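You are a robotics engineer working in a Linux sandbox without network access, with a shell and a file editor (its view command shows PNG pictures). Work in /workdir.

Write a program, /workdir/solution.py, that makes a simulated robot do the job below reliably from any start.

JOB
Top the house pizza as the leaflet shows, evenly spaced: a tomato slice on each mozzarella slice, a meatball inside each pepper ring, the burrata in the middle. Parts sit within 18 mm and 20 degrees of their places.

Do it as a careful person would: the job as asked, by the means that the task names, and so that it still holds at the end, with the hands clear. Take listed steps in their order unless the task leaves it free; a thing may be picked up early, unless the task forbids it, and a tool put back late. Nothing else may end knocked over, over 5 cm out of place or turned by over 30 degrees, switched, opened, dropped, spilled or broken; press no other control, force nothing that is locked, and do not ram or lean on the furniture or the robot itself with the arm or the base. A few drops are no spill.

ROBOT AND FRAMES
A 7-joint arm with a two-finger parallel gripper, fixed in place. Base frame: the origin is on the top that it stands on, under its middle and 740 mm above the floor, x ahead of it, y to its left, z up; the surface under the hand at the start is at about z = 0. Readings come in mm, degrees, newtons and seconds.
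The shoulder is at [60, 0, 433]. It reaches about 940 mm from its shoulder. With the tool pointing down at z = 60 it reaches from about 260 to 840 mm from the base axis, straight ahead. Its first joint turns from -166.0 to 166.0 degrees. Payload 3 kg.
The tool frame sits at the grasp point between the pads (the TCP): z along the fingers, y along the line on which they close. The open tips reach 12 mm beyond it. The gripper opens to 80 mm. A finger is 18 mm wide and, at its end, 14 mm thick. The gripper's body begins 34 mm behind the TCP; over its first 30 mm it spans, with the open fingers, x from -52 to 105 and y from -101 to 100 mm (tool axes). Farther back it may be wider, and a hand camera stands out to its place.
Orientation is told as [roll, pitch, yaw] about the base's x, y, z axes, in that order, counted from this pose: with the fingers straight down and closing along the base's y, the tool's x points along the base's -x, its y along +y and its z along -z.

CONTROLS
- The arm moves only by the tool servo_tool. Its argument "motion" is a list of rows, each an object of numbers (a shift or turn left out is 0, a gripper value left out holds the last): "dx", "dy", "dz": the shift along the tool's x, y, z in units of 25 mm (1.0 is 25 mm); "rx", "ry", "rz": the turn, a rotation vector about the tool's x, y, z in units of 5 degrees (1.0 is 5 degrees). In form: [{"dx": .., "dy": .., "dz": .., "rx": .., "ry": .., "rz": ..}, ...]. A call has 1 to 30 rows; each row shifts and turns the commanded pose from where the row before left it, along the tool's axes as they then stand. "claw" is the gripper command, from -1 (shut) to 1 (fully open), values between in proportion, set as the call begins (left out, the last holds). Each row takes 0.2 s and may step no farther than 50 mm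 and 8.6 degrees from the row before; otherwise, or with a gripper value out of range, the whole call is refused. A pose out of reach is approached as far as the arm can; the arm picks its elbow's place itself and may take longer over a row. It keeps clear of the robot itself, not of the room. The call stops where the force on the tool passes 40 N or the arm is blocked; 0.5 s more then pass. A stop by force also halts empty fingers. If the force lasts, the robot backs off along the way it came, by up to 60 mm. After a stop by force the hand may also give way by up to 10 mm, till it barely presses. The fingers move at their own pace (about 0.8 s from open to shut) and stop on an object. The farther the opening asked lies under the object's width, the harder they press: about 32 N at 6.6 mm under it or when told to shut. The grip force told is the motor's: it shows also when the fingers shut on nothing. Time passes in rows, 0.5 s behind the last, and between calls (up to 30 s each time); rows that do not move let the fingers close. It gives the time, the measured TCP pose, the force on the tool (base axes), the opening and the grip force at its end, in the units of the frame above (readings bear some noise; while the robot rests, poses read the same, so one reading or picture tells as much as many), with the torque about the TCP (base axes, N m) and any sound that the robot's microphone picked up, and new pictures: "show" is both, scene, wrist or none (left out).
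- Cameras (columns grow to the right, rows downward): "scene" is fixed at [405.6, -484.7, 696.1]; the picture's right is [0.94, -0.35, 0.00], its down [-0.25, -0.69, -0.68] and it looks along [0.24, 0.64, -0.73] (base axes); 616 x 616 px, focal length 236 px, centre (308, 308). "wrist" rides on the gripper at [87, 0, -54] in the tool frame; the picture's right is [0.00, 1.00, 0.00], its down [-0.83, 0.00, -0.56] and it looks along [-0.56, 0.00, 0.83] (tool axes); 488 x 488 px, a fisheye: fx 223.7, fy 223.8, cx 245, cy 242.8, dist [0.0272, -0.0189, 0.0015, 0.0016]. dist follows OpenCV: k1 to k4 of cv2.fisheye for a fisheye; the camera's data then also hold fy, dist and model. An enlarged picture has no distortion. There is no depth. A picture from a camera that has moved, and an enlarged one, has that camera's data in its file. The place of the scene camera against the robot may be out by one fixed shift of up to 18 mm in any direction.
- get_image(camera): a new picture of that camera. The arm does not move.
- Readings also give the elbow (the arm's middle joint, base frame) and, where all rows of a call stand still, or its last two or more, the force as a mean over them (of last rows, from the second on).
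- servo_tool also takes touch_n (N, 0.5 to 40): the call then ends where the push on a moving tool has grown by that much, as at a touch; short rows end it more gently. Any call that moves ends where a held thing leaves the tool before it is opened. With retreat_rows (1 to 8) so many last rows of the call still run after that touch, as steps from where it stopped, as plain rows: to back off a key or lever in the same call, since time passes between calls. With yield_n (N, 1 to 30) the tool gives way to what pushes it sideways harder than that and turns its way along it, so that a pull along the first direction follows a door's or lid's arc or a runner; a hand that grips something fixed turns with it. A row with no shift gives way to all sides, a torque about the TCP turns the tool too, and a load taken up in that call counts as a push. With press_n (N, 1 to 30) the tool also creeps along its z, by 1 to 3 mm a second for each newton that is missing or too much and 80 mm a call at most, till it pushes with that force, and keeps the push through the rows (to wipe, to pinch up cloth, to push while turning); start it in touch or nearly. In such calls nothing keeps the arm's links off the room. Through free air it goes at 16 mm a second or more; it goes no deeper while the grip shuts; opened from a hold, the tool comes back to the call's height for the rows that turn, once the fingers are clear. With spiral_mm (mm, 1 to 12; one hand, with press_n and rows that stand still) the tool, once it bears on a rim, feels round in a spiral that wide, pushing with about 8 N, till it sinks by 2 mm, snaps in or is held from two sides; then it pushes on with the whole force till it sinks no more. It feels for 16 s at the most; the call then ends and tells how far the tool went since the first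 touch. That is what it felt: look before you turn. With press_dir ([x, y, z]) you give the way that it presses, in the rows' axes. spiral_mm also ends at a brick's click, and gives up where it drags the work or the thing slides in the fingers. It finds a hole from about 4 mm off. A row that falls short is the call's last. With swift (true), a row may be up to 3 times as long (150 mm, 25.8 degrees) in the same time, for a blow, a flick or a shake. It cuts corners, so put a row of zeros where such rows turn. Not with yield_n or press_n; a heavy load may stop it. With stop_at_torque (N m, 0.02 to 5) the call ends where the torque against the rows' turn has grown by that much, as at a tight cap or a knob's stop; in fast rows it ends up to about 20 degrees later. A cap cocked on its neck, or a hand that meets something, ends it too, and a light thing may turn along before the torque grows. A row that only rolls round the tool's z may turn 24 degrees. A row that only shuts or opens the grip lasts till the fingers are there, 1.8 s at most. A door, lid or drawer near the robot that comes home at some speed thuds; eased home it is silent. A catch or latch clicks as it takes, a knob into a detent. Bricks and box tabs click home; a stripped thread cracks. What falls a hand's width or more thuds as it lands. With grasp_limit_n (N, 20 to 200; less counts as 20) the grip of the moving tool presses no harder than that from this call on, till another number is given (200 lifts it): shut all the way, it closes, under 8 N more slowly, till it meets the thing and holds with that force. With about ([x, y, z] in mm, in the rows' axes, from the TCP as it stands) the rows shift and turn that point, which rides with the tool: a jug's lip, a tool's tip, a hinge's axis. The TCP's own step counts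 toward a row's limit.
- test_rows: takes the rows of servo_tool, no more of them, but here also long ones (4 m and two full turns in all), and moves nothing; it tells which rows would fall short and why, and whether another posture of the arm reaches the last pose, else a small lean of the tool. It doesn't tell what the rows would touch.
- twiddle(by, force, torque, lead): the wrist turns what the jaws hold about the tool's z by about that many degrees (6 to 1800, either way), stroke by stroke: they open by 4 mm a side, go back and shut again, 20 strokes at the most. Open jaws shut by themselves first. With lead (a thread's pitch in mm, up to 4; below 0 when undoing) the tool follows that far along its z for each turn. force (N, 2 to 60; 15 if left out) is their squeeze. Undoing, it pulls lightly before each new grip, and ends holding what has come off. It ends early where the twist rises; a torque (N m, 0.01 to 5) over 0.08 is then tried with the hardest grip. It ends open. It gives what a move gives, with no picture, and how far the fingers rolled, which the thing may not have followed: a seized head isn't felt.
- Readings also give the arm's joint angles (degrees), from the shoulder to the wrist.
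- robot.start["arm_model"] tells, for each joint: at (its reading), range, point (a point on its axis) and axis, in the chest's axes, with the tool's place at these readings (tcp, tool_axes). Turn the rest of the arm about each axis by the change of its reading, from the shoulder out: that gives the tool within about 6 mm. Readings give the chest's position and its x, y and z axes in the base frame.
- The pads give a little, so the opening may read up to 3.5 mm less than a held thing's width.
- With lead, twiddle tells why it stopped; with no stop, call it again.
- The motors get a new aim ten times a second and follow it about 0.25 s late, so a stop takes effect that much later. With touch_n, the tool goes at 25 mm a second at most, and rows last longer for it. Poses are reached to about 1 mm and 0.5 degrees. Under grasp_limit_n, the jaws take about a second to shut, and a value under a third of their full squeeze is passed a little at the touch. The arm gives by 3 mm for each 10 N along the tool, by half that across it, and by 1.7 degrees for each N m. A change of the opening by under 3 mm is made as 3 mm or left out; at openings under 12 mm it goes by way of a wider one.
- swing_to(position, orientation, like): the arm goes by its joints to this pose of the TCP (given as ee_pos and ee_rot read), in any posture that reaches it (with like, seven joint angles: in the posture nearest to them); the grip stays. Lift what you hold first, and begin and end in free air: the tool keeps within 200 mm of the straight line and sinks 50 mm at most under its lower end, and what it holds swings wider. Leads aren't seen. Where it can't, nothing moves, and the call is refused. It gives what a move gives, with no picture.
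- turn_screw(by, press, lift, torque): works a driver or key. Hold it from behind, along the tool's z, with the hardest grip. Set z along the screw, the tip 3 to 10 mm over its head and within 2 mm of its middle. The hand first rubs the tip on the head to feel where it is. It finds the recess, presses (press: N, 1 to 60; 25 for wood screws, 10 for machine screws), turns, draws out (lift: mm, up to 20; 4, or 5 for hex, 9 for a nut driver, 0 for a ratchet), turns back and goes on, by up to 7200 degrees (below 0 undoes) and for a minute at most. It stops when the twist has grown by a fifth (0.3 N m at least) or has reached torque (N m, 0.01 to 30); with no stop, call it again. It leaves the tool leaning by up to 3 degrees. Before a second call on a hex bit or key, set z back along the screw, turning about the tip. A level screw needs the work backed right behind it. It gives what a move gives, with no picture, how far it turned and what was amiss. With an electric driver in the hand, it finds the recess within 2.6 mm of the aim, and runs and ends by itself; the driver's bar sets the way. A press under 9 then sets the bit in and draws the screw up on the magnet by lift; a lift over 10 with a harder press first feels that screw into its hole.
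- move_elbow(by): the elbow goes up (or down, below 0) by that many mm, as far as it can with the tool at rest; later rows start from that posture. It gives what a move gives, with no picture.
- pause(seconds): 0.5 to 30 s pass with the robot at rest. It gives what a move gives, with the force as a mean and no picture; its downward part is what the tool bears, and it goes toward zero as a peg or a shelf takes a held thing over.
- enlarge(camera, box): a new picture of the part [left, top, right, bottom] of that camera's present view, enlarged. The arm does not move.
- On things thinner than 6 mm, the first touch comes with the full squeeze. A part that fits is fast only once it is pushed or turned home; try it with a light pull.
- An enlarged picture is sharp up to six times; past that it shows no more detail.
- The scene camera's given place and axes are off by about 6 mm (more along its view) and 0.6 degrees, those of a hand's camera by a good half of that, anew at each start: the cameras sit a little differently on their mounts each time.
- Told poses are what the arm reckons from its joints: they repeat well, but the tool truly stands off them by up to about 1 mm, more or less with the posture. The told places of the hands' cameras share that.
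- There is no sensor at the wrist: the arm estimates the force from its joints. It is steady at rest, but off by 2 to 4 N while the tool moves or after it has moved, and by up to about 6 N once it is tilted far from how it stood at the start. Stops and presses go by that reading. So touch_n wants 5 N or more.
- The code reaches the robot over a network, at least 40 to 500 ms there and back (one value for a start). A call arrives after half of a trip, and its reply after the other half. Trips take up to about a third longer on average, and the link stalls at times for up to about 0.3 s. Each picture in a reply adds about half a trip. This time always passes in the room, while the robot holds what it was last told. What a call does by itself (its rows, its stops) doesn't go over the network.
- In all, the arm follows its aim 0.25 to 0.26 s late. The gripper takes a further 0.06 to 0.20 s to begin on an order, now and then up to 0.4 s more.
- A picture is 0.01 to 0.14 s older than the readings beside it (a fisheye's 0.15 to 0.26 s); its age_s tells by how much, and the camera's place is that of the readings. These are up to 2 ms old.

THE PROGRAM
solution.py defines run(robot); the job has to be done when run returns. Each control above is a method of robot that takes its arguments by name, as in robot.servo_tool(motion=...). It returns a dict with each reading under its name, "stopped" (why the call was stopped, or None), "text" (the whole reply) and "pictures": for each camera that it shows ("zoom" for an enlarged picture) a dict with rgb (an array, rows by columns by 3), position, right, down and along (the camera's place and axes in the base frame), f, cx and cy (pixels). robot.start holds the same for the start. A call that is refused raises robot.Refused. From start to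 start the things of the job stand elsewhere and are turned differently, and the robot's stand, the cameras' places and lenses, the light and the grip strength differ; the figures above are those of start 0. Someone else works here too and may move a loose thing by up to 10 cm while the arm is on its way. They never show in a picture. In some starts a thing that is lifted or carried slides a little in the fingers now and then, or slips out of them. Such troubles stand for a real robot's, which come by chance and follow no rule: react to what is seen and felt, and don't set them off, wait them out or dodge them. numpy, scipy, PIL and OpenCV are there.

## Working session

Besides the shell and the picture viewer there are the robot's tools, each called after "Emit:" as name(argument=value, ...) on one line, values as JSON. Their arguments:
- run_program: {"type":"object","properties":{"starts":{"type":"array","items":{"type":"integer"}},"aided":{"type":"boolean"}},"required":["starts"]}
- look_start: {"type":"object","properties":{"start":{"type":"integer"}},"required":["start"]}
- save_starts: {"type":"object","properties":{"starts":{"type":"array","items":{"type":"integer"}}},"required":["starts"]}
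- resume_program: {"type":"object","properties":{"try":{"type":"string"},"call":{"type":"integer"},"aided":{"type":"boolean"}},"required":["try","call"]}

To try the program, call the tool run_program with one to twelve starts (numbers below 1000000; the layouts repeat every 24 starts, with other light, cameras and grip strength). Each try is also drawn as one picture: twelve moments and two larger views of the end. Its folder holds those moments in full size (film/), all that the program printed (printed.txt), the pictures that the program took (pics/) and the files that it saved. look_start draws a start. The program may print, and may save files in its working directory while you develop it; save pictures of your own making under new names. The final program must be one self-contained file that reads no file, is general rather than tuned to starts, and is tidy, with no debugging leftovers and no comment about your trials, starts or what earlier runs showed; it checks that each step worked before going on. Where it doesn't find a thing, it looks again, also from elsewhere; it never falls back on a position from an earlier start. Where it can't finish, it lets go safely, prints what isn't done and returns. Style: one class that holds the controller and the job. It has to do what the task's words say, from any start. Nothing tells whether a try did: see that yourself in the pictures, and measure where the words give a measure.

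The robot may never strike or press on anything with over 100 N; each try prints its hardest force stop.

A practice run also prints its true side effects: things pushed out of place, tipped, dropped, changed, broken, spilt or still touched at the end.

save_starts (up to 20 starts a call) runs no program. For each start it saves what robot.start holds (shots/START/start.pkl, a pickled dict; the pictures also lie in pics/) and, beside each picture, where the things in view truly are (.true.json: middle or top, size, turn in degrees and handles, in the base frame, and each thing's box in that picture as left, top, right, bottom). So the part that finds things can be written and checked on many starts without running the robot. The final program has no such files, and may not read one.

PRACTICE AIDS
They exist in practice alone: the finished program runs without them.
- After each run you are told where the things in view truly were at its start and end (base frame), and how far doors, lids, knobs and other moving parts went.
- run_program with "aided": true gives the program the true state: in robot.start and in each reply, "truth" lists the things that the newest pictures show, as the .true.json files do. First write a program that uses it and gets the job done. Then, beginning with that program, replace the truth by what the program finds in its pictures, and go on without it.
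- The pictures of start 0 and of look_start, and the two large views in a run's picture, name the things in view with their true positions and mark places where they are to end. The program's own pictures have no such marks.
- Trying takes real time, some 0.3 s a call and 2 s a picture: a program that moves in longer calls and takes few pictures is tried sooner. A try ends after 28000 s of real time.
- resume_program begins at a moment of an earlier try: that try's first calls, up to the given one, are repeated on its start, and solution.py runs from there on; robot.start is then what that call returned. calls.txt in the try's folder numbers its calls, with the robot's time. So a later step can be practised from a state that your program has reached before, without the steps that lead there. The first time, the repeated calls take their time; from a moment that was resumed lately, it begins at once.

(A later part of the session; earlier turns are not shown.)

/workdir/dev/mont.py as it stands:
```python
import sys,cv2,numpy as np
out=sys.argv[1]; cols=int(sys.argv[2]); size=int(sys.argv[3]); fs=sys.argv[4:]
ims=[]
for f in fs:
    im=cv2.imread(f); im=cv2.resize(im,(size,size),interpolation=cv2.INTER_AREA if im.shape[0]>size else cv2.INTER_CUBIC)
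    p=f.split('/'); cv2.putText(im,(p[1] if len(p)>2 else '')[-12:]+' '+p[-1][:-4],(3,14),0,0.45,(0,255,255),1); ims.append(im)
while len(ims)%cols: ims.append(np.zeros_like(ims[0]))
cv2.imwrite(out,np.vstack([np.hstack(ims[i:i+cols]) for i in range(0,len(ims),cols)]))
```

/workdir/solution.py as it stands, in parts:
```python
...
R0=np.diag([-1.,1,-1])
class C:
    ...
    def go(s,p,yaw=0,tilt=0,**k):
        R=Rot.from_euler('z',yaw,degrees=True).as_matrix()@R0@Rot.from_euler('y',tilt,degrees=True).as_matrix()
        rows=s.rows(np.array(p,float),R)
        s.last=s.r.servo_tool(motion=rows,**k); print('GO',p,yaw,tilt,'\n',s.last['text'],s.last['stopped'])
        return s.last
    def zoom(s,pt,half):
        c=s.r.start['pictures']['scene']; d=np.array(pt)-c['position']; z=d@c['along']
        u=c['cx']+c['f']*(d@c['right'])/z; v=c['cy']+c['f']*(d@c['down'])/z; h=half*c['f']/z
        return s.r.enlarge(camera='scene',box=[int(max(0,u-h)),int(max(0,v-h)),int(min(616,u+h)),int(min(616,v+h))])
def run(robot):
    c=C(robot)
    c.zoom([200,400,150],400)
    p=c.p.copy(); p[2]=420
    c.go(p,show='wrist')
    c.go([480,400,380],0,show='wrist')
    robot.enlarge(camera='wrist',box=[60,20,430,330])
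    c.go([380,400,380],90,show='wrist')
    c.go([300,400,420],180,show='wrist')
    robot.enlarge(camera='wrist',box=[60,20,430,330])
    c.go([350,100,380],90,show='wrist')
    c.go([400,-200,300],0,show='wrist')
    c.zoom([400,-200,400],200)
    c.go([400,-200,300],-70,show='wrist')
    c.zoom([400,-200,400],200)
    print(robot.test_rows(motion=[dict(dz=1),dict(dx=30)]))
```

View /workdir/dev/m.png

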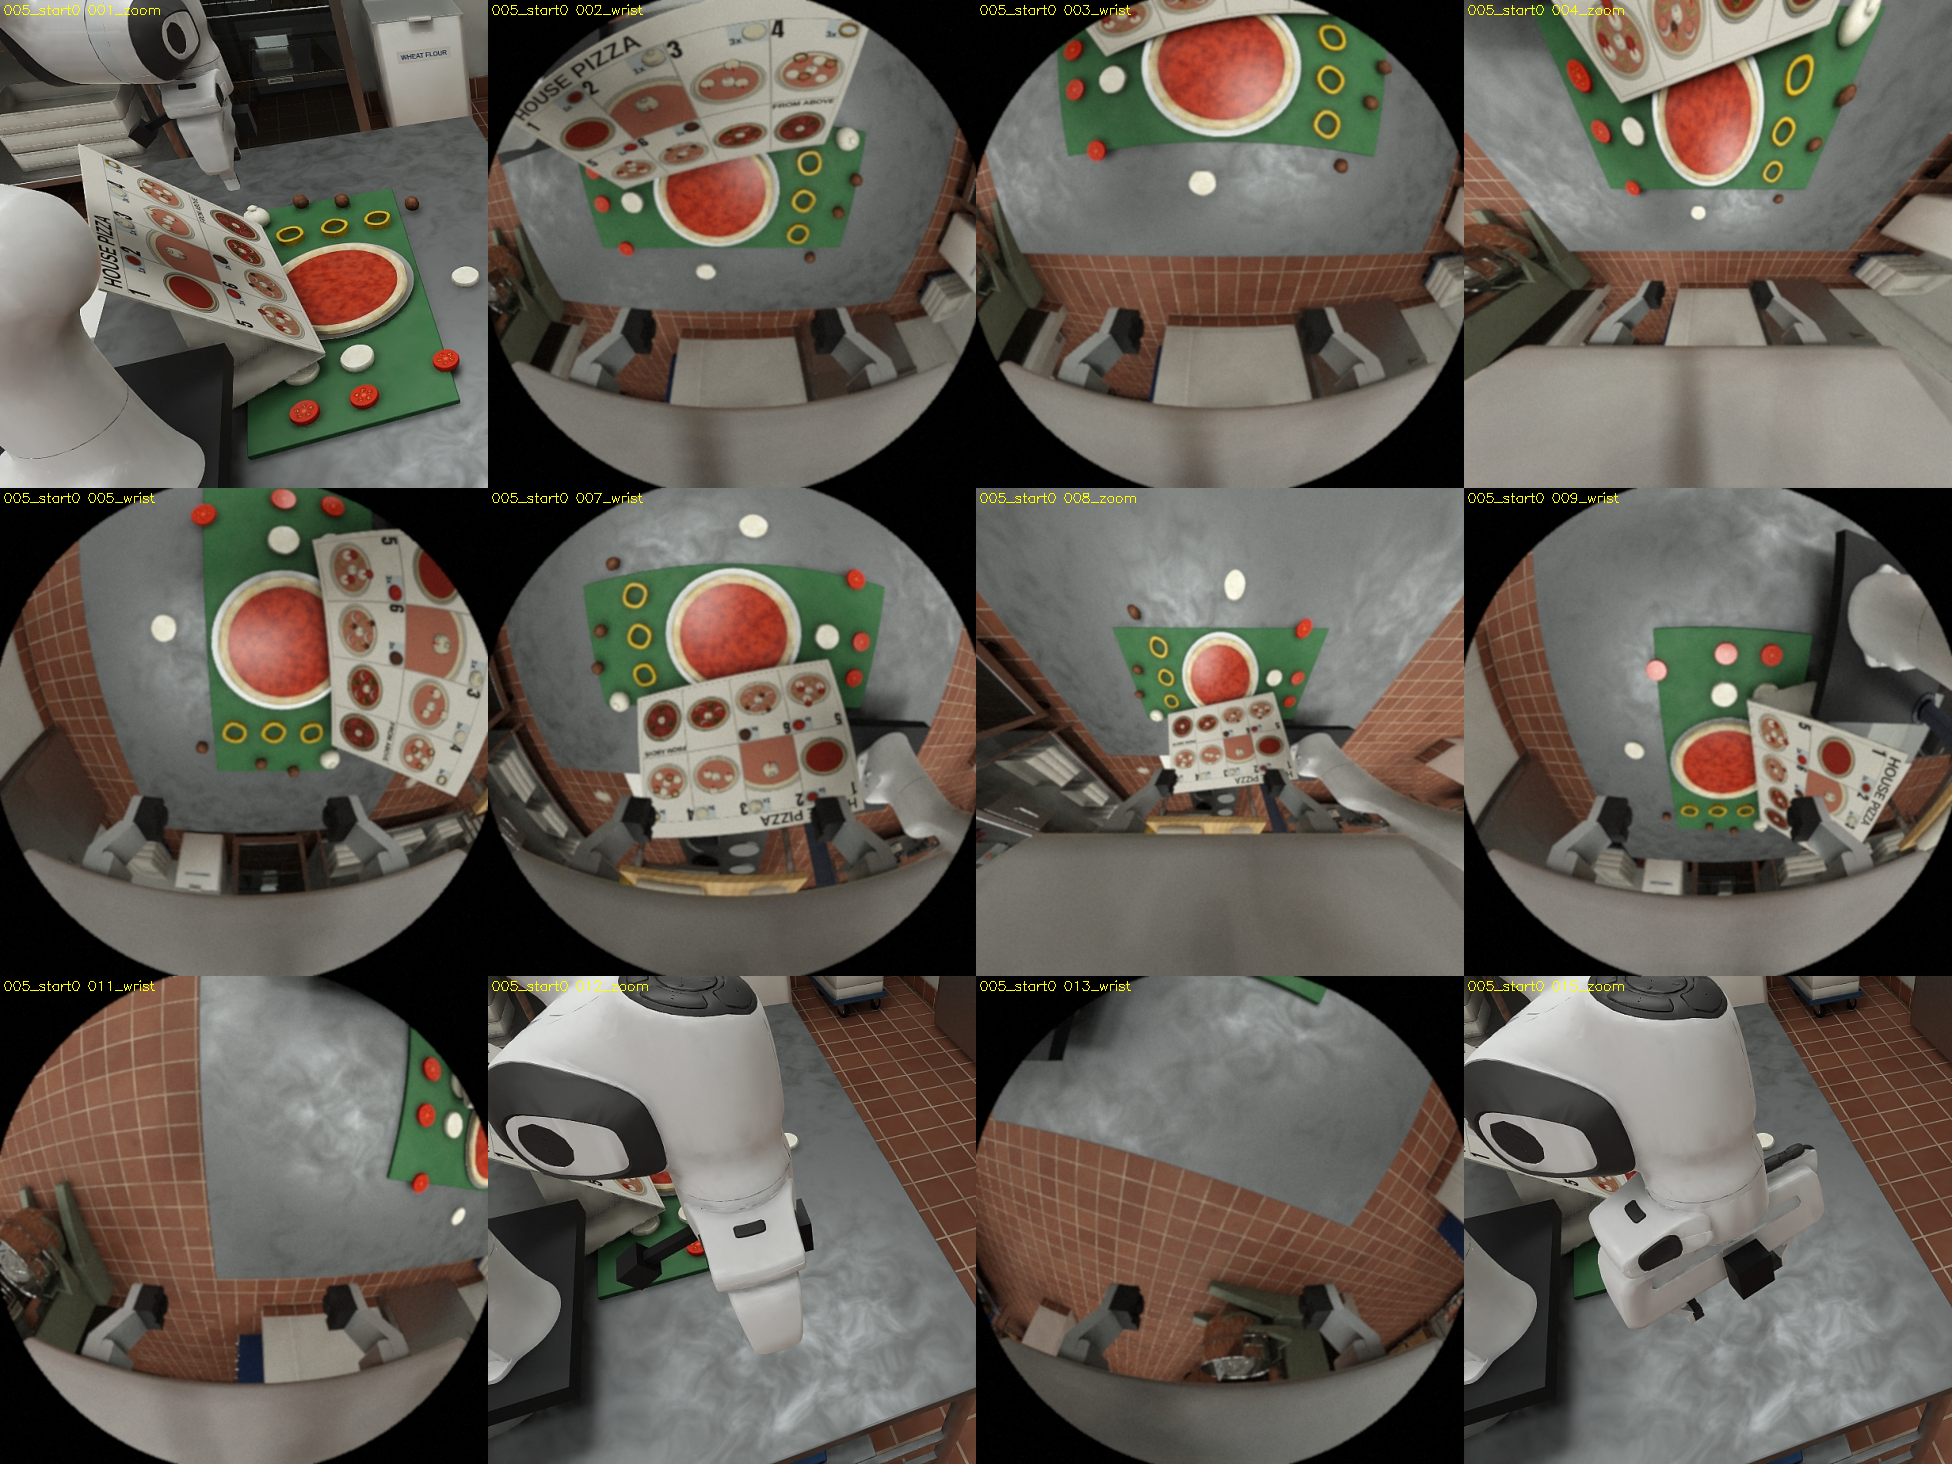

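Emit:
save_starts(starts=[24,48,72,96,25,26,28,30,34,42])

```text
shots/24: start.pkl, pics/000_scene.true.json, pics/000_wrist.true.json
shots/48: start.pkl, pics/000_scene.true.json, pics/000_wrist.true.json
shots/72: start.pkl, pics/000_scene.true.json, pics/000_wrist.true.json
shots/96: start.pkl, pics/000_scene.true.json, pics/000_wrist.true.json
shots/25: start.pkl, pics/000_scene.true.json, pics/000_wrist.true.json
shots/26: start.pkl, pics/000_scene.true.json, pics/000_wrist.true.json
shots/28: start.pkl, pics/000_scene.true.json, pics/000_wrist.true.json
shots/30: start.pkl, pics/000_scene.true.json, pics/000_wrist.true.json
shots/34: start.pkl, pics/000_scene.true.json, pics/000_wrist.true.json
shots/42: start.pkl, pics/000_scene.true.json, pics/000_wrist.true.json
```

View /workdir/runs/005_start0/pics/001_zoom.png

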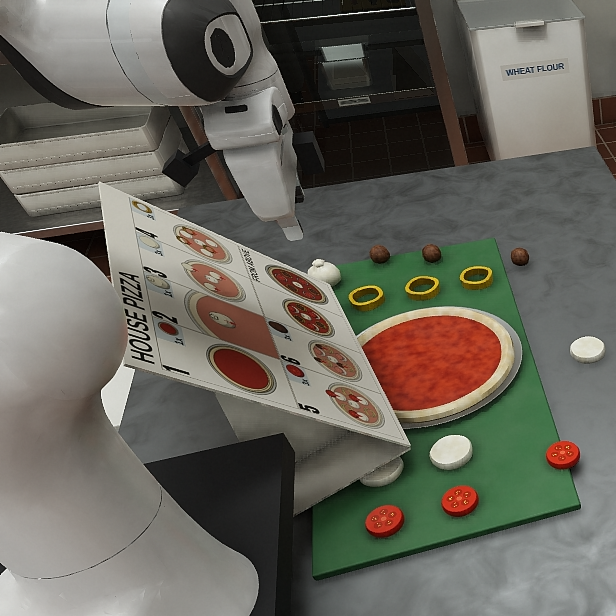

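```bash
cd /workdir; cat > dev/tr.py <<'E'
import json,pickle,sys
for s in map(int,sys.argv[1:]):
    st=pickle.load(open(f'shots/{s}/start.pkl','rb'))
    T={}
    for cam in ['scene','wrist']:
        for t in json.load(open(f'shots/{s}/pics/000_{cam}.true.json'))['things']:
            T[(t['name'],tuple(t['centre']))]=t
    print('==',s,st['ee_pos'],'cam',st['pictures']['scene']['position'],st['pictures']['scene']['f'], ' | '.join(f"{n.split()[-1][:4]} {tuple(int(x) for x in c)}"+(f" y{t.get('yaw')} t{t.get('tilt')}" if 'leaf' in n or t.get('tilt') else '') for (n,c),t in T.items() if 'leaf' in n or t.get('tilt') or ('mozz' in n)))
E
python3 dev/tr.py 0 24 48 72 96 1 25 2 26 4 28 6 30 10 34 18 42; python3 dev/mont.py dev/m.png 4 480 shots/{24,48,72,96,25,26,28,30}/pics/000_scene.png
```

```text
== 0 [212.5, 436.3, 259.0] cam [ 405.6 -484.7  696.1] 236.4 slic (537, 364, 6) | slic (317, 205, 18) | slic (229, 206, 18) | leaf (110, 384, 150) y103.0 t12
== 24 [448.7, 333.8, 314.5] cam [ 400.8 -632.5  697.2] 267.4 slic (537, 364, 6) | slic (317, 205, 18) | slic (229, 206, 18) | leaf (110, 384, 150) y103.0 t12
== 48 [385.0, 295.3, 262.4] cam [ 402.1 -630.4  700.1] 317.1 slic (537, 364, 6) | slic (317, 205, 18) | slic (229, 206, 18) | leaf (110, 384, 150) y103.0 t12
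== 72 [38.6, 557.1, 280.9] cam [ 395.4 -633.5  696.9] 276.9 slic (537, 364, 6) | slic (317, 205, 18) | slic (229, 206, 18) | leaf (110, 384, 150) y103.0 t12
== 96 [496.6, 258.3, 316.0] cam [ 231.1 -482.2  702. ] 272.7 slic (537, 364, 6) | slic (317, 205, 18) | slic (229, 206, 18) | leaf (110, 384, 150) y103.0 t12
== 1 [162.9, 490.4, 270.9] cam [391.1 497.1 531.6] 258.4 slic (468, 425, 6) | slic (267, 255, 18) | slic (179, 256, 18) | leaf (-20, 456, 133) y90.0 t0
== 25 [-59.6, 445.1, 339.9] cam [ 396.4 -627.1  547.9] 293.6 slic (468, 425, 6) | slic (267, 255, 18) | slic (179, 256, 18) | leaf (-20, 456, 133) y90.0 t0
== 2 [468.2, -126.9, 306.3] cam [403.2 488.8 692.7] 242.8 slic (415, -43, 6) | slic (298, 133, 18) | slic (237, 196, 18)
== 26 [430.4, 358.0, 346.0] cam [ 229.1 -634.9  697.5] 239.8 slic (415, -43, 6) | slic (298, 133, 18) | slic (237, 196, 18) | leaf (202, 453, 133) y44.0 t0
== 4 [528.9, 104.4, 339.7] cam [ 217.  -483.8  696.3] 256.3 slic (515, 546, 6) | slic (317, 305, 18) | slic (229, 306, 18) | burr (121, 768, 25) y71.0 t14
== 28 [61.8, 506.0, 281.3] cam [ 399.6 -628.3  703.8] 311.9 slic (515, 546, 6) | slic (317, 305, 18) | slic (229, 306, 18) | burr (121, 768, 25) y71.0 t14 | leaf (17, 496, 133) y92.0 t0
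== 6 [477.2, 292.3, 306.0] cam [ 64.3 497.  534.7] 232.4 slic (475, 186, 13) y131.0 t16 | slic (317, 205, 18) | slic (229, 206, 18)
== 30 [52.8, 523.9, 261.7] cam [ 399.7 -627.   707. ] 285.1 slic (475, 186, 13) y131.0 t16 | slic (317, 205, 18) | slic (229, 206, 18) | leaf (22, 448, 133) y89.0 t0
== 10 [510.3, 26.6, 269.7] cam [402.1 493.  690.7] 221.4 slic (419, 129, 18) | slic (317, 155, 18) | slic (229, 156, 18) | meat (109, 645, 15) y-101.0 t104
== 34 [403.1, 324.5, 308.2] cam [ 61.2 641.7 534.2] 213.6 slic (419, 129, 18) | slic (317, 155, 18) | slic (229, 156, 18) | meat (109, 645, 15) y-101.0 t104
== 18 [436.6, 211.9, 323.8] cam [ 214.5 -485.1  695.7] 236.2 slic (397, 166, 18) | slic (317, 205, 18) | slic (229, 206, 18) | slic (474, 126, 11) y163.0 t18
== 42 [395.8, 280.8, 283.2] cam [ 60.7 640.2 534.6] 241.9 slic (397, 166, 18) | slic (317, 205, 18) | slic (229, 206, 18) | slic (474, 126, 11) y163.0 t18
```

View /workdir/dev/m.png

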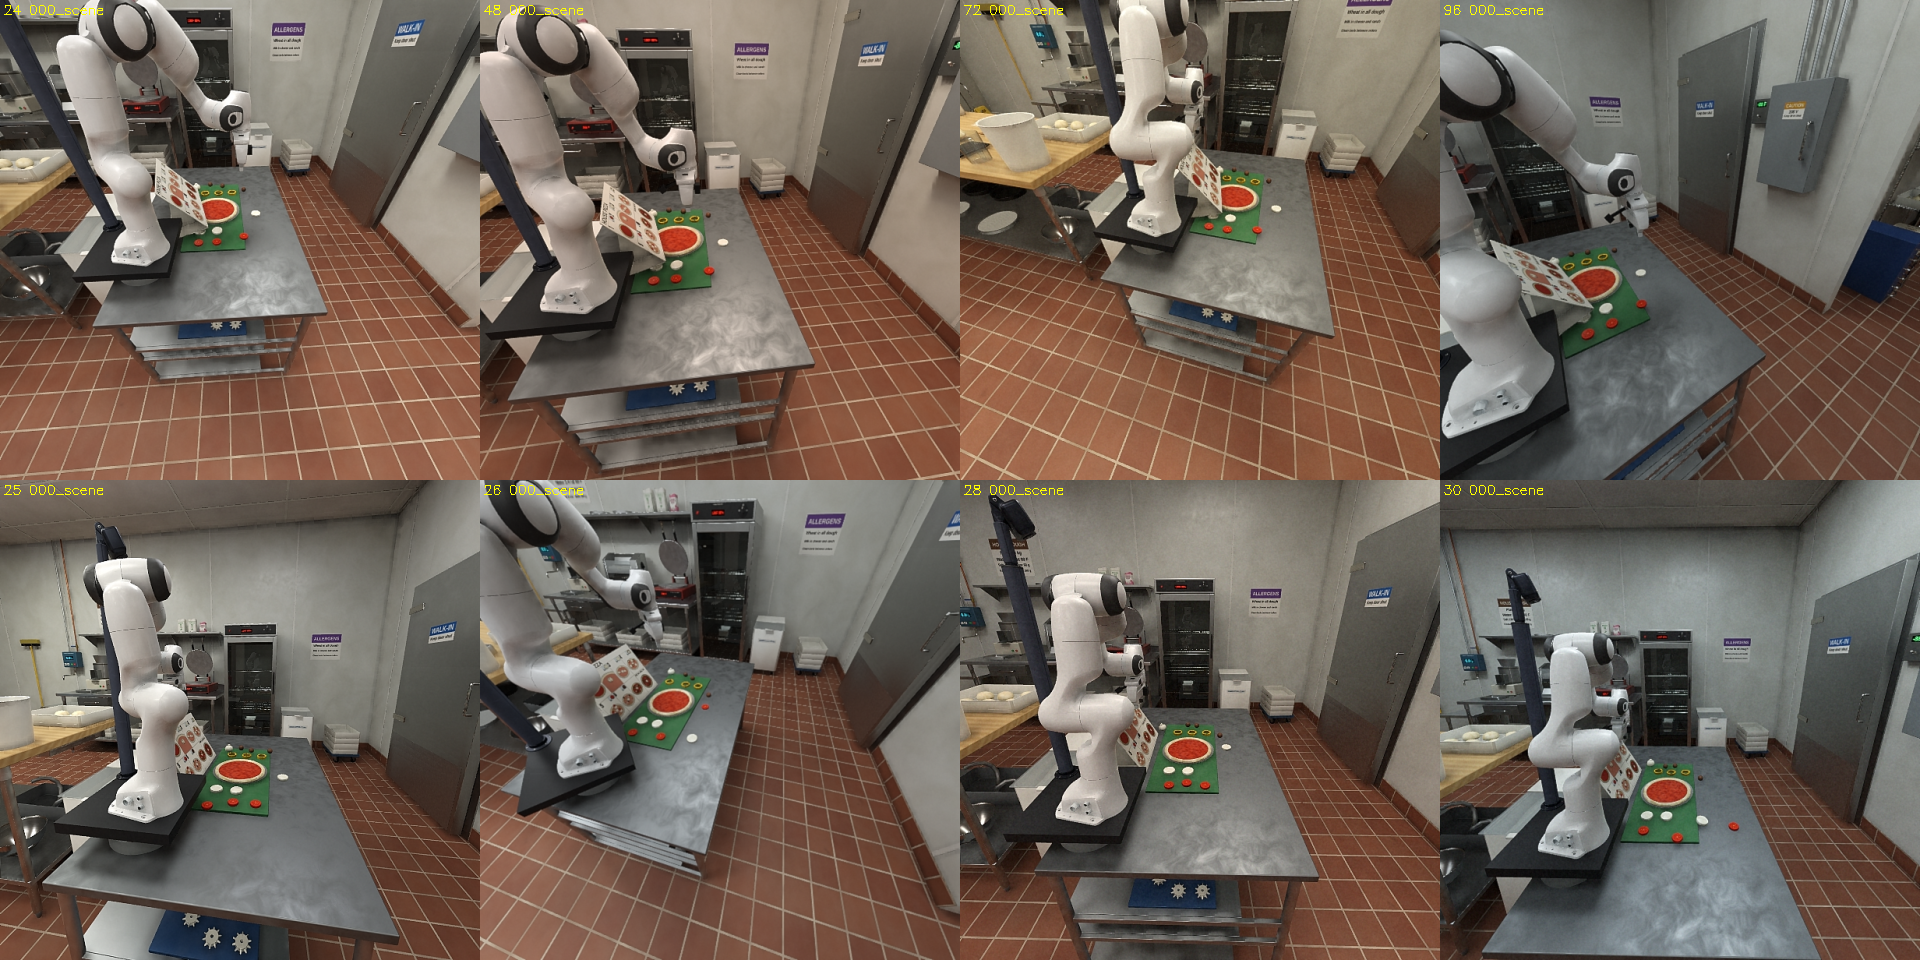

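```bash
cd /workdir; cat > dev/cam.py <<'E'
import numpy as np, json, cv2
def load(path):
    path=path.replace('.png','')
    c=json.load(open(path+'.json')); c={k:(np.array(v) if isinstance(v,list) else v) for k,v in c.items()}
    c['rgb']=cv2.imread(path+'.png')[:,:,::-1].copy(); return c
def proj(c,P):
    P=np.asarray(P,float); d=P-c['position']; x=d@c['right']; y=d@c['down']; z=d@c['along']
    if c.get('model')=='fisheye':
        r=np.hypot(x,y)+1e-9; t=np.arctan2(r,z); k=c['dist']; t2=t*t
        td=t*(1+t2*(k[0]+t2*(k[1]+t2*(k[2]+t2*k[3]))))
        return np.stack([c['cx']+c['f']*td*x/r,c['cy']+c['fy']*td*y/r],-1)
    return np.stack([c['cx']+c['f']*x/z,c['cy']+c['f']*y/z],-1)
def ray(c,uv):
    uv=np.asarray(uv,float); x=(uv[...,0]-c['cx'])/c['f']; y=(uv[...,1]-c['cy'])/c.get('fy',c['f']); z=np.ones_like(x)
    if c.get('model')=='fisheye':
        td=np.hypot(x,y)+1e-9; t=td.copy(); k=c['dist']
        for _ in range(8):
            t2=t*t; t=td/(1+t2*(k[0]+t2*(k[1]+t2*(k[2]+t2*k[3]))))
        x,y,z=x/td*np.sin(t),y/td*np.sin(t),np.cos(t)
    d=x[...,None]*c['right']+y[...,None]*c['down']+z[...,None]*c['along']
    return d/np.linalg.norm(d,axis=-1,keepdims=True)
def onplane(c,uv,z):
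    d=ray(c,uv); return c['position']+d*((z-c['position'][2])/d[...,2])[...,None]
def tri(obs):
    A=np.zeros((3,3)); b=np.zeros(3)
    for c,uv in obs:
        d=ray(c,uv); M=np.eye(3)-np.outer(d,d); A+=M; b+=M@c['position']
    p=np.linalg.solve(A,b); return p.round(0),[np.round(np.linalg.norm(proj(c,p)-uv),1) for c,uv in obs]
E
cat > dev/t1.py <<'E'
import sys; sys.path.insert(0,'dev')
from cam import *
P='runs/005_start0/pics/'
w2,w3,w5,w7,w9=[load(P+f'00{i}_wrist') for i in (2,3,5,7,9)]; z=load(P+'001_zoom')
print('BL',tri([(w2,(627-488,189)),(w3,(1104-976,55)),(w5,(314,540-488)),(w7,(829-488,660-488)),(w9,(1747-1464,700-488)),(z,(410,446))]))
print('BR',tri([(w2,(826-488,143)),(w5,(333,748-488)),(w7,(637-488,699-488)),(w9,(1760-1464,819-488))]))
print('TR',tri([(w2,(866-488,18)),(w5,(459,797-488)),(z,(99,183))]))
print('TL',tri([(w2,(503-488,121)),(w9,(1915-1464,766-488)),(z,(128,364))]))
print('plate corner',tri([(w9,(1815-1464,724-488)),(z,(286,434))]))
print('plate',onplane(w9,np.array([(1815-1464,724-488),(1840-1464,531-488)]),100))
c=load('shots/1/pics/000_scene'); print(onplane(c,np.array([(72,202),(163,109),(236,226)]),100))
c=load('shots/12/pics/000_scene')
import glob
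for s in range(24):
    T={}
    for cam in ['scene','wrist']:
        for t in json.load(open(f'shots/{s}/pics/000_{cam}.true.json'))['things']:
            if t.get('tilt'): T[t['name'],tuple(t['centre'])]=t['tilt']
    if T: print(s,T)
E
python3 dev/t1.py
```

```text
BL (array([276., 206.,  51.]), [np.float64(1.4), np.float64(1.3), np.float64(2.3), np.float64(1.8), np.float64(2.4), np.float64(5.6)])
BR (array([184., 617.,  47.]), [np.float64(1.4), np.float64(2.6), np.float64(1.7), np.float64(3.1)])
TR (array([ 15., 548., 285.]), [np.float64(7.1), np.float64(1.3), np.float64(6.6)])
TL (array([ 86., 166., 282.]), [np.float64(1.7), np.float64(6.2), np.float64(12.3)])
plate corner (array([158., 218., 109.]), [np.float64(1.2), np.float64(2.3)])
plate [[ 149.61436962  224.83243945  100.        ]
 [ 152.9879652  -120.65234327  100.        ]]
[[ 138.31383283 -134.15416411  100.        ]
 [-216.91498837 -117.76370089  100.        ]
 [  85.62534715  236.59259103  100.        ]]
0 {('house pizza leaflet', (110.0, 384.0, 150.0)): 12}
4 {('burrata', (121.0, 768.0, 25.0)): 14}
6 {('mozzarella slice', (475.0, 186.0, 13.0)): 16}
8 {('burrata', (121.0, 707.0, 25.0)): 15}
9 {('burrata', (472.0, -205.0, 25.0)): 16}
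10 {('beef meatball', (109.0, 645.0, 15.0)): 104}
14 {('burrata', (473.0, -127.0, 26.0)): 28}
17 {('mozzarella slice', (460.0, 247.0, 16.0)): 27}
18 {('vine tomato slice', (474.0, 126.0, 11.0)): 18}
20 {('mozzarella slice', (477.0, 258.0, 12.0)): 15, ('burrata', (128.0, 734.0, 27.0)): 37}
23 {('mozzarella slice', (405.0, 38.0, 16.0)): 27}
```

```bash
cd /workdir; python3 - <<'E'
s=open('solution.py').read()
head=s[:s.index('def run(robot)')]
head=head.replace("print('GO',p,yaw,tilt,'\\n',s.last['text'],s.last['stopped'])","print('GO',p,yaw,tilt,s.last['ee_pos'],s.last['ee_rot'],s.last['joint angles'],s.last['stopped'])")
open('dev/head.py','w').write(head)
open('solution.py','w').write(head+'''
def run(robot):
    c=C(robot)
    p=c.p.copy(); p[2]=420
    c.go(p)
    c.go([520,100,600],0)
    c.go([412,420,640],0)
    c.zoom([412,420,740],200)
    c.zoom([412,420,680],110)
    c.go([412,420,640],90)
    c.zoom([412,420,740],200)
    c.zoom([412,420,680],110)
    c.go([412,420,640],180,claw=-0.2)
    c.zoom([412,420,740],200)
    c.go([330,150,300],90,show='wrist',claw=1)
    c.go([330,-100,300],90,show='wrist')
    c.go([330,50,300],0,show='wrist')
    c.go([330,50,300],150)
    c.go([330,50,300],180,show='wrist')
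    c.go([400,0,100],180)
    for z in (17,40,60,80,100,110):
      for tilt in (0,15):
        R=Rot.from_euler('z',180,degrees=True).as_matrix()@R0@Rot.from_euler('y',-tilt,degrees=True).as_matrix()
        rows=c.rows(np.array([400,0,z]),R,step=1000,turn=100)
        d=R.T@np.array([-300,0,0])/25
        print(z,tilt,robot.test_rows(motion=rows+[dict(dx=d[0],dy=d[1],dz=d[2])])['text'])
''')
E
```

```text
(no output)
```

Emit:
run_program(starts=[0])

```text
start 0: the program ran to its end; ended at 32 s after 28 calls; force stops 0; side effects: none; picture: runs/007_start0/film.png
truly, at the start (base frame, mm): mozzarella slice middle [537.0, 364.0, 6.0], turned -149.0 degrees; mozzarella slice middle [317.0, 205.0, 18.0], turned 170.0 degrees; mozzarella slice middle [229.0, 206.0, 18.0], turned 129.0 degrees; vine tomato slice middle [452.0, 152.0, 17.0], turned -106.0 degrees; vine tomato slice middle [317.0, 119.0, 17.0], turned 17.0 degrees; vine tomato slice middle [229.0, 118.0, 17.0], turned -129.0 degrees; yellow pepper ring middle [405.0, 597.0, 19.0], turned -133.0 degrees; yellow pepper ring middle [317.0, 596.0, 19.0], turned -50.0 degrees; yellow pepper ring middle [229.0, 598.0, 19.0], turned 87.0 degrees; beef meatball middle [486.0, 647.0, 14.0], turned -62.0 degrees; beef meatball middle [342.0, 689.0, 26.0], turned 108.0 degrees; beef meatball middle [257.0, 716.0, 26.0], turned -139.0 degrees; burrata middle [167.0, 675.0, 34.0], turned 138.0 degrees; house pizza leaflet middle [110.0, 384.0, 150.0], turned 103.0 degrees; sauced pizza middle [305.0, 400.0, 21.0], turned 90.0 degrees; topping board middle [300.0, 400.0, 6.0], turned 90.0 degrees
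truly, at the end (base frame, mm): mozzarella slice middle [537.0, 364.0, 6.0], turned -149.0 degrees; mozzarella slice middle [317.0, 205.0, 18.0], turned 170.0 degrees; mozzarella slice middle [229.0, 206.0, 18.0], turned 129.0 degrees; vine tomato slice middle [452.0, 152.0, 17.0], turned -106.0 degrees; vine tomato slice middle [317.0, 119.0, 17.0], turned 17.0 degrees; vine tomato slice middle [229.0, 118.0, 17.0], turned -129.0 degrees; yellow pepper ring middle [317.0, 596.0, 19.0], turned -50.0 degrees; beef meatball middle [486.0, 647.0, 14.0], turned -62.0 degrees; beef meatball middle [342.0, 689.0, 26.0], turned 108.0 degrees; docker drying board middle [280.0, 100.0, -271.0], turned 90.0 degrees; sauced pizza middle [305.0, 400.0, 21.0], turned 90.0 degrees; topping board middle [300.0, 400.0, 6.0], turned 90.0 degrees
 [330, -100, 300] 90 0 [330.7, -99.7, 300.2] [0.0, -0.3, 90.3] [27.2, -55.4, -58.3, 169.7, -52.7, 61.2, -73.2] None
GO [330, 50, 300] 0 0 [330.2, 50.1, 299.7] [-0.6, 0.1, 0.0] [42.8, -47.1, -41.8, 173.7, -38.9, 52.4, 37.8] None
GO [330, 50, 300] 150 0 [330.6, 49.8, 299.4] [-0.2, 0.0, 150.0] [61.4, -66.9, -63.3, 170.9, -60.2, 71.0, -97.2] None
GO [330, 50, 300] 180 0 [329.8, 50.4, 300.2] [0.1, -0.1, -180.0] [64.0, -71.5, -65.3, 170.4, -62.8, 75.8, -125.0] None
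GO [400, 0, 100] 180 0 [399.5, -0.2, 99.6] [-0.2, -0.3, -180.0] [129.8, -29.5, -147.4, 152.7, -81.9, 15.4, -119.4] None
17 0 would fall short: row 2 (row 2: the arm would meet the robot's body; short by 109.0 mm and 0.0 degrees; no clear posture reaches the last pose from here)
17 15 would fall short: row 2 (row 2: the arm would meet the robot's body; short by 95.0 mm and 0.0 degrees; no clear posture reaches the last pose from here)
40 0 would fall short: row 2 (row 2: the arm would meet the robot's body; short by 106.0 mm and 0.0 degrees; no clear posture reaches the last pose from here)
40 15 would fall short: row 2 (row 2: the arm would meet the robot's body; short by 97.0 mm and 0.0 degrees; no clear posture reaches the last pose from here)
60 0 would fall short: row 2 (row 2: the arm would meet the robot's body; short by 110.0 mm and 0.0 degrees; no clear posture reaches the last pose from here)
60 15 would fall short: row 2 (row 2: the arm would meet the robot's body; short by 118.0 mm and 0.0 degrees; no clear posture reaches the last pose from here)
80 0 would fall short: row 2 (row 2: the arm would meet the robot's body; short by 116.0 mm and 0.0 degrees; no clear posture reaches the last pose from here)
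80 15 would fall short: row 2 (row 2: the arm would meet the robot's body; short by 150.0 mm and 0.0 degrees; no clear posture reaches the last pose from here)
100 0 would fall short: row 2 (row 2: the arm would meet the robot's body; short by 129.0 mm and 0.0 degrees; no clear posture reaches the last pose from here)
100 15 would fall short: row 2 (row 2: the arm would meet the robot's body; short by 170.0 mm and 0.0 degrees; no clear posture reaches the last pose from here)
110 0 would fall short: row 2 (row 2: the arm would meet the robot's body; short by 136.0 mm and 0.0 degrees; no clear posture reaches the last pose from here)
110 15 would fall short: row 2 (row 2: the arm would meet the robot's body; short by 193.0 mm and 0.0 degrees; no clear posture reaches the last pose from here)
```

```bash
cd /workdir; grep GO runs/007_start0/printed.txt | head -8; ls runs/007_start0/pics | grep png | tr '\n' ' '; python3 dev/mont.py dev/m.png 3 560 $(ls runs/007_start0/pics/*.png | tail -n +3)
```

```text
GO [212.5 436.3 420. ] 0 0 [212.0, 435.6, 419.2] [0.1, 0.0, 0.0] [68.8, -14.0, 1.8, 135.9, 0.5, 58.0, 70.4] None
GO [520, 100, 600] 0 0 [520.0, 100.2, 601.0] [0.2, 0.1, 0.1] [52.6, -19.6, -33.4, 110.6, -10.5, 86.1, 21.3] None
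GO [412, 420, 640] 0 0 [412.3, 420.8, 638.6] [-0.2, -0.1, -0.1] [63.2, -0.4, -13.0, 88.3, -0.3, 92.2, 50.3] None
GO [412, 420, 640] 90 0 [412.7, 419.8, 639.6] [0.0, 0.1, 90.1] [60.8, -0.4, -10.7, 88.2, -0.1, 92.3, -40.0] None
GO [412, 420, 640] 180 0 [412.0, 420.1, 639.3] [0.1, 0.1, 179.9] [58.6, -0.6, -8.5, 88.5, -0.2, 92.1, -129.8] None
GO [330, 150, 300] 90 0 [329.1, 151.0, 299.1] [-0.1, -0.3, 89.9] [34.2, -30.8, -6.1, 170.7, -4.6, 39.8, -57.5] None
GO [330, -100, 300] 90 0 [330.7, -99.7, 300.2] [0.0, -0.3, 90.3] [27.2, -55.4, -58.3, 169.7, -52.7, 61.2, -73.2] None
GO [330, 50, 300] 0 0 [330.2, 50.1, 299.7] [-0.6, 0.1, 0.0] [42.8, -47.1, -41.8, 173.7, -38.9, 52.4, 37.8] None
000_scene.png 000_wrist.png 005_zoom.png 006_zoom.png 008_zoom.png 009_zoom.png 012_zoom.png 013_wrist.png 014_wrist.png 016_wrist.png 019_wrist.png 
```

View /workdir/dev/m.png

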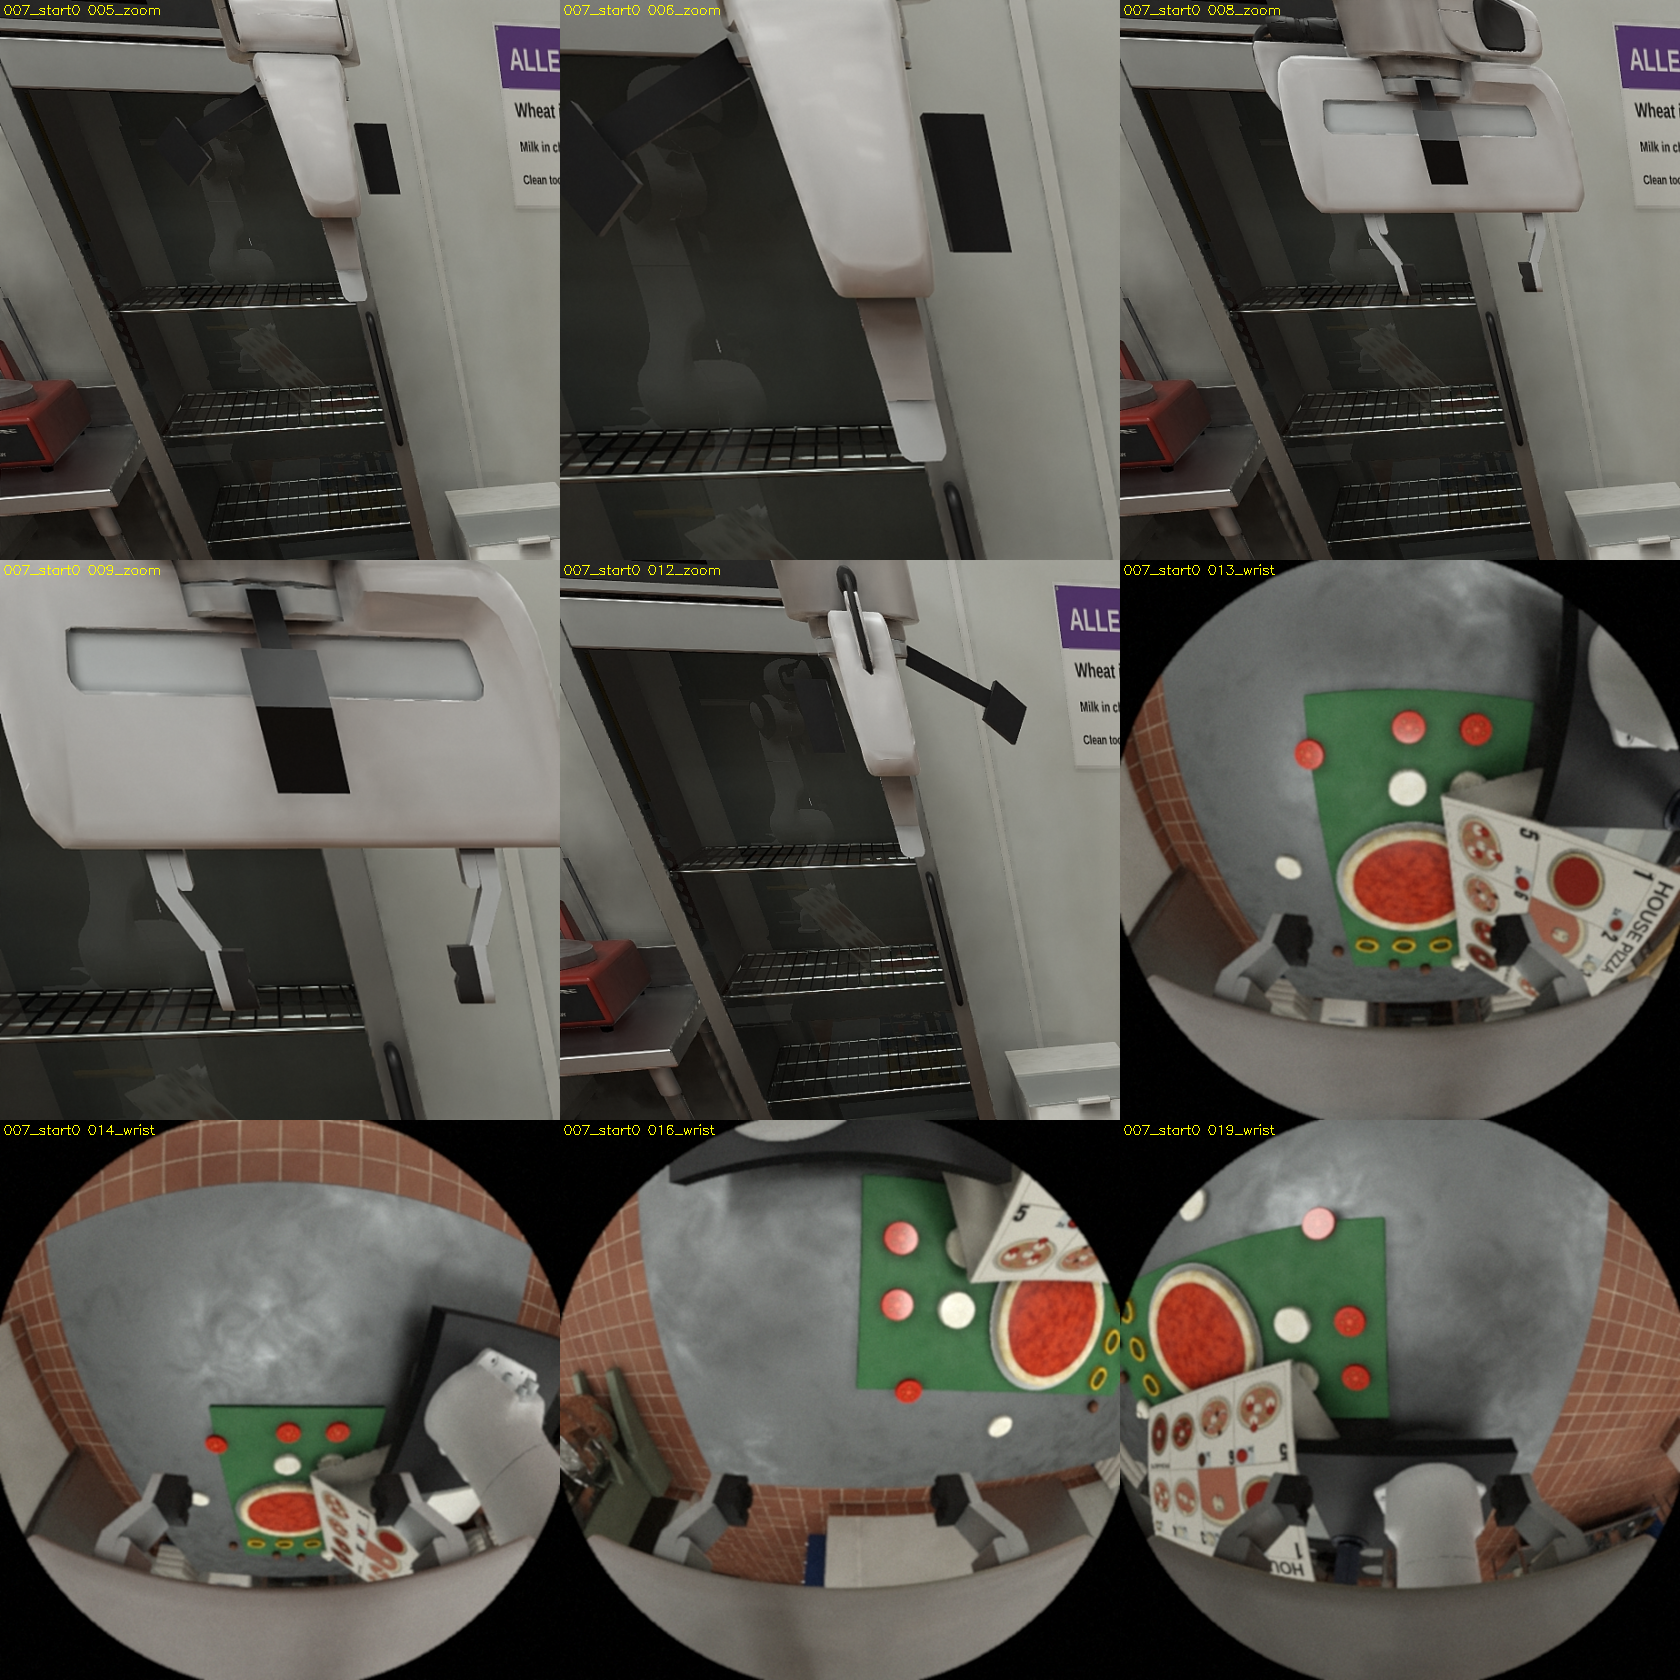

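```bash
cd /workdir; cat > dev/t2.py <<'E'
import sys; sys.path.insert(0,'dev')
from cam import *
P='runs/007_start0/pics/'
def rect(n,y0,tcp):
    c=load(P+n); S=3
    xs,zs=np.meshgrid(np.arange(-130,130,1/S),np.arange(170,-30,-1/S))
    Pw=np.stack([tcp[0]+xs,np.full_like(xs,y0),tcp[2]+zs],-1); uv=proj(c,Pw).astype(np.float32)
    im=cv2.remap(c['rgb'],uv[...,0],uv[...,1],cv2.INTER_CUBIC)[:,:,::-1]
    im=(255*(im/255.)**0.6).astype(np.uint8).copy()
    for x in range(-120,130,20): cv2.line(im,((x+130)*S,0),((x+130)*S,600),(0,255,255),1); cv2.putText(im,str(x),((x+130)*S,595),0,0.4,(0,0,255))
    for z in range(-20,170,20): cv2.line(im,(0,(170-z)*S),(780,(170-z)*S),(0,255,255),1); cv2.putText(im,str(z),(0,(170-z)*S),0,0.4,(0,0,255))
    return im
cv2.imwrite('dev/m.png',np.hstack([rect('005_zoom',415,(412,420,639)),rect('008_zoom',415,(412,420,639))]))
w13,w14,w16,w19=[load(P+f'0{i}_wrist') for i in (13,14,16,19)]
k=488/560
print(tri([(w14,np.array((433,1306-1120))*k),(w16,np.array((672-560,1160-1120))*k),(w19,np.array((1516-1120,1449-1120))*k)]))
print(tri([(w13,np.array((1545-1120,826-560))*k),(w16,np.array((1010-560,1158-1120))*k)]))
for z in (100,): print(onplane(w13,np.array([(1545-1120,826-560),(1577-1120,600-560)])*k,z),onplane(w19,np.array([(1516-1120,1449-1120),(1300-1120,1450-1120)])*k,z))
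E
python3 dev/t2.py
```

```text
(array([ 131., -135.,   80.]), [np.float64(11.8), np.float64(11.4), np.float64(1.9)])
(array([ 76., 277.,   4.]), [np.float64(1.3), np.float64(1.5)])
[[146.53726075 216.21131562 100.        ]
 [150.00895193 -59.05777532 100.        ]] [[ 151.40980239 -125.56753405  100.        ]
 [ 151.39139089  198.9158535   100.        ]]
```

View /workdir/dev/m.png

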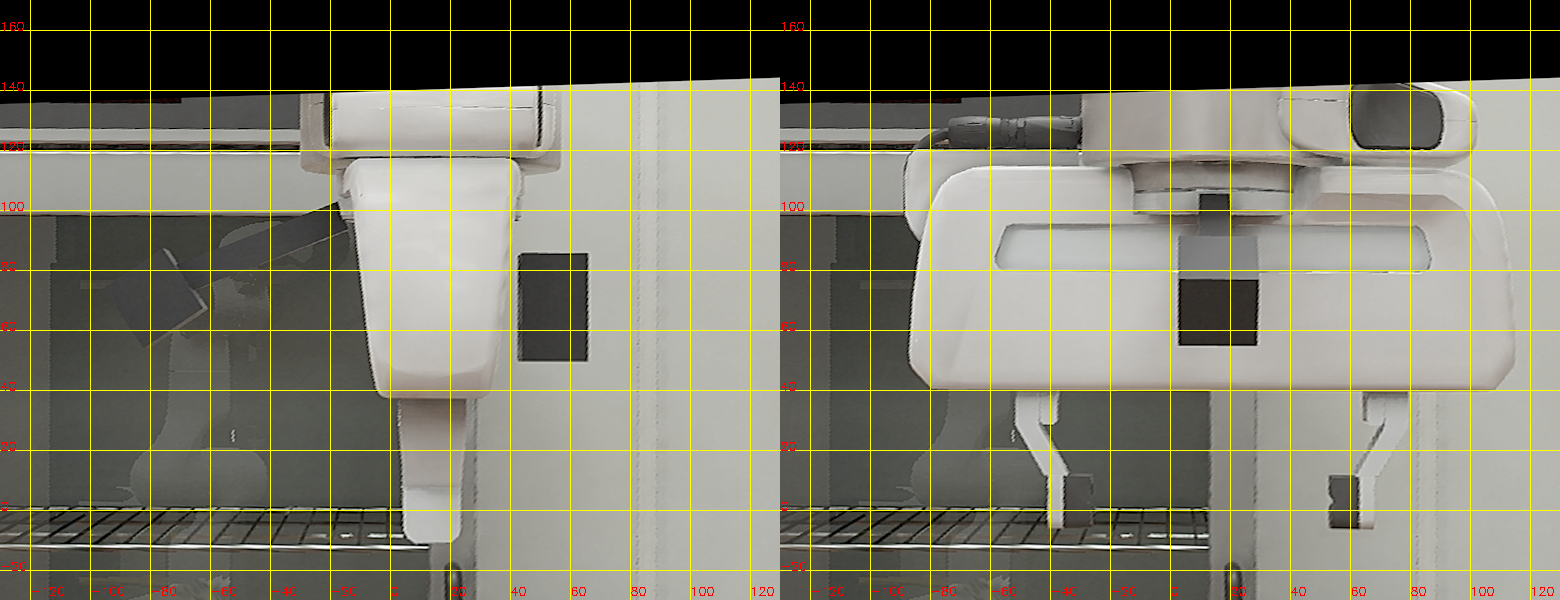

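```bash
cd /workdir; cat dev/head.py > solution.py; cat >> solution.py <<'E'
def rd(r,tag=''):
    print('  ',tag,r['time_s'],r['ee_pos'],'F',r['contact_force'],'w',r['width'],'g',r['grasp_force'],r['stopped'],[l for l in r['text'].split('\n') if 'sound' in l or 'hear' in l])
def run(robot):
    c=C(robot)
    c.go([400,400,380],90,show='wrist')
    T=c.last['truth']
    print(robot.start['truth'][0])
    r=robot.swing_to(position=[550,200,100],orientation=[0,0,90],like=[20,20,0,130,0,30,-70]); c.last=r; print(r['text'])
    c.go([550,200,25],90)
    c.last=robot.servo_tool(motion=[dict(dz=0.04)]*22,touch_n=6); rd(c.last,'touch table'); 
    c.last=robot.pause(seconds=0.5); rd(c.last)
    c.go([550,200,100],90)
    def near(n,p): 
        return min([t for t in c.last['truth'] if n in t['name']],key=lambda t:np.hypot(*(np.array(t['centre'][:2])-p)))
    c.go([305,450,100],90,claw=-1)
    c.go([305,450,45],90)
    c.last=robot.servo_tool(motion=[dict(dz=0.04)]*22,touch_n=5); rd(c.last,'touch pizza'); 
    c.last=robot.pause(seconds=0.5); rd(c.last)
    c.go([305,450,120],90)
    for n,p,w,tz,dst in [('burrata',(182,723),50,12,(305,450)),('mozz',(317,255),54,3,(305,378)),('ring',(405,647),50,3,(305,522)),('tomato',(307,136),44,2,(305,378)),('meatball',(337,728),32,9,(305,522))]:
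        if n=='burrata': yaw=150
        else: yaw=90
        if n=='meatball': p=(477,588)
        c.go([p[0],p[1],120],yaw,claw=(w+16)/40-1,show='wrist')
        t=near(n,p); print(t)
        x,y,z=t['centre']; foot=t['foot_top_z'][0]
        c.go([x,y,foot+tz+11],yaw,show='wrist'); rd(c.last,'down')
        for o in (w+4,w+1,w-2,w-5):
            c.last=robot.servo_tool(motion=[{'claw':o/40-1},{},{}]); rd(c.last,'close %s'%o)
        c.go([x,y,120],yaw,show='wrist'); rd(c.last,'up'); print(near(n,p))
        c.go([dst[0],dst[1],120],90,show='wrist'); rd(c.last,'over')
        base={'tomato':36,'meatball':29}.get(n,24)
        c.go([dst[0],dst[1],base+tz+11+1],90); rd(c.last,'set')
        c.last=robot.servo_tool(motion=[{'claw':(w+8)/40-1},{},{}]); rd(c.last,'open')
        c.go([dst[0],dst[1],140],90,show='wrist'); print(near(n,dst))
    c.go([305,380,200],90,show='wrist')
    robot.enlarge(camera='wrist',box=[120,40,370,290])
E
python3 - <<'E'
s=open('/workdir/solution.py').read()
s=s.replace("s.last=s.r.servo_tool(motion=rows,**k);","rows[0].update({'claw':k.pop('claw')} if 'claw' in k else {}); s.last=s.r.servo_tool(motion=rows,**k);")
open('/workdir/solution.py','w').write(s)
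E
grep -n "claw" solution.py | head -3; grep -n "width" runs/007_start0/printed.txt | head -3
```

```text
21:        rows[0].update({'claw':k.pop('claw')} if 'claw' in k else {}); s.last=s.r.servo_tool(motion=rows,**k); print('GO',p,yaw,tilt,s.last['ee_pos'],s.last['ee_rot'],s.last['joint angles'],s.last['stopped'])
41:    c.go([305,450,100],90,claw=-1)
50:        c.go([p[0],p[1],120],yaw,claw=(w+16)/40-1,show='wrist')
```

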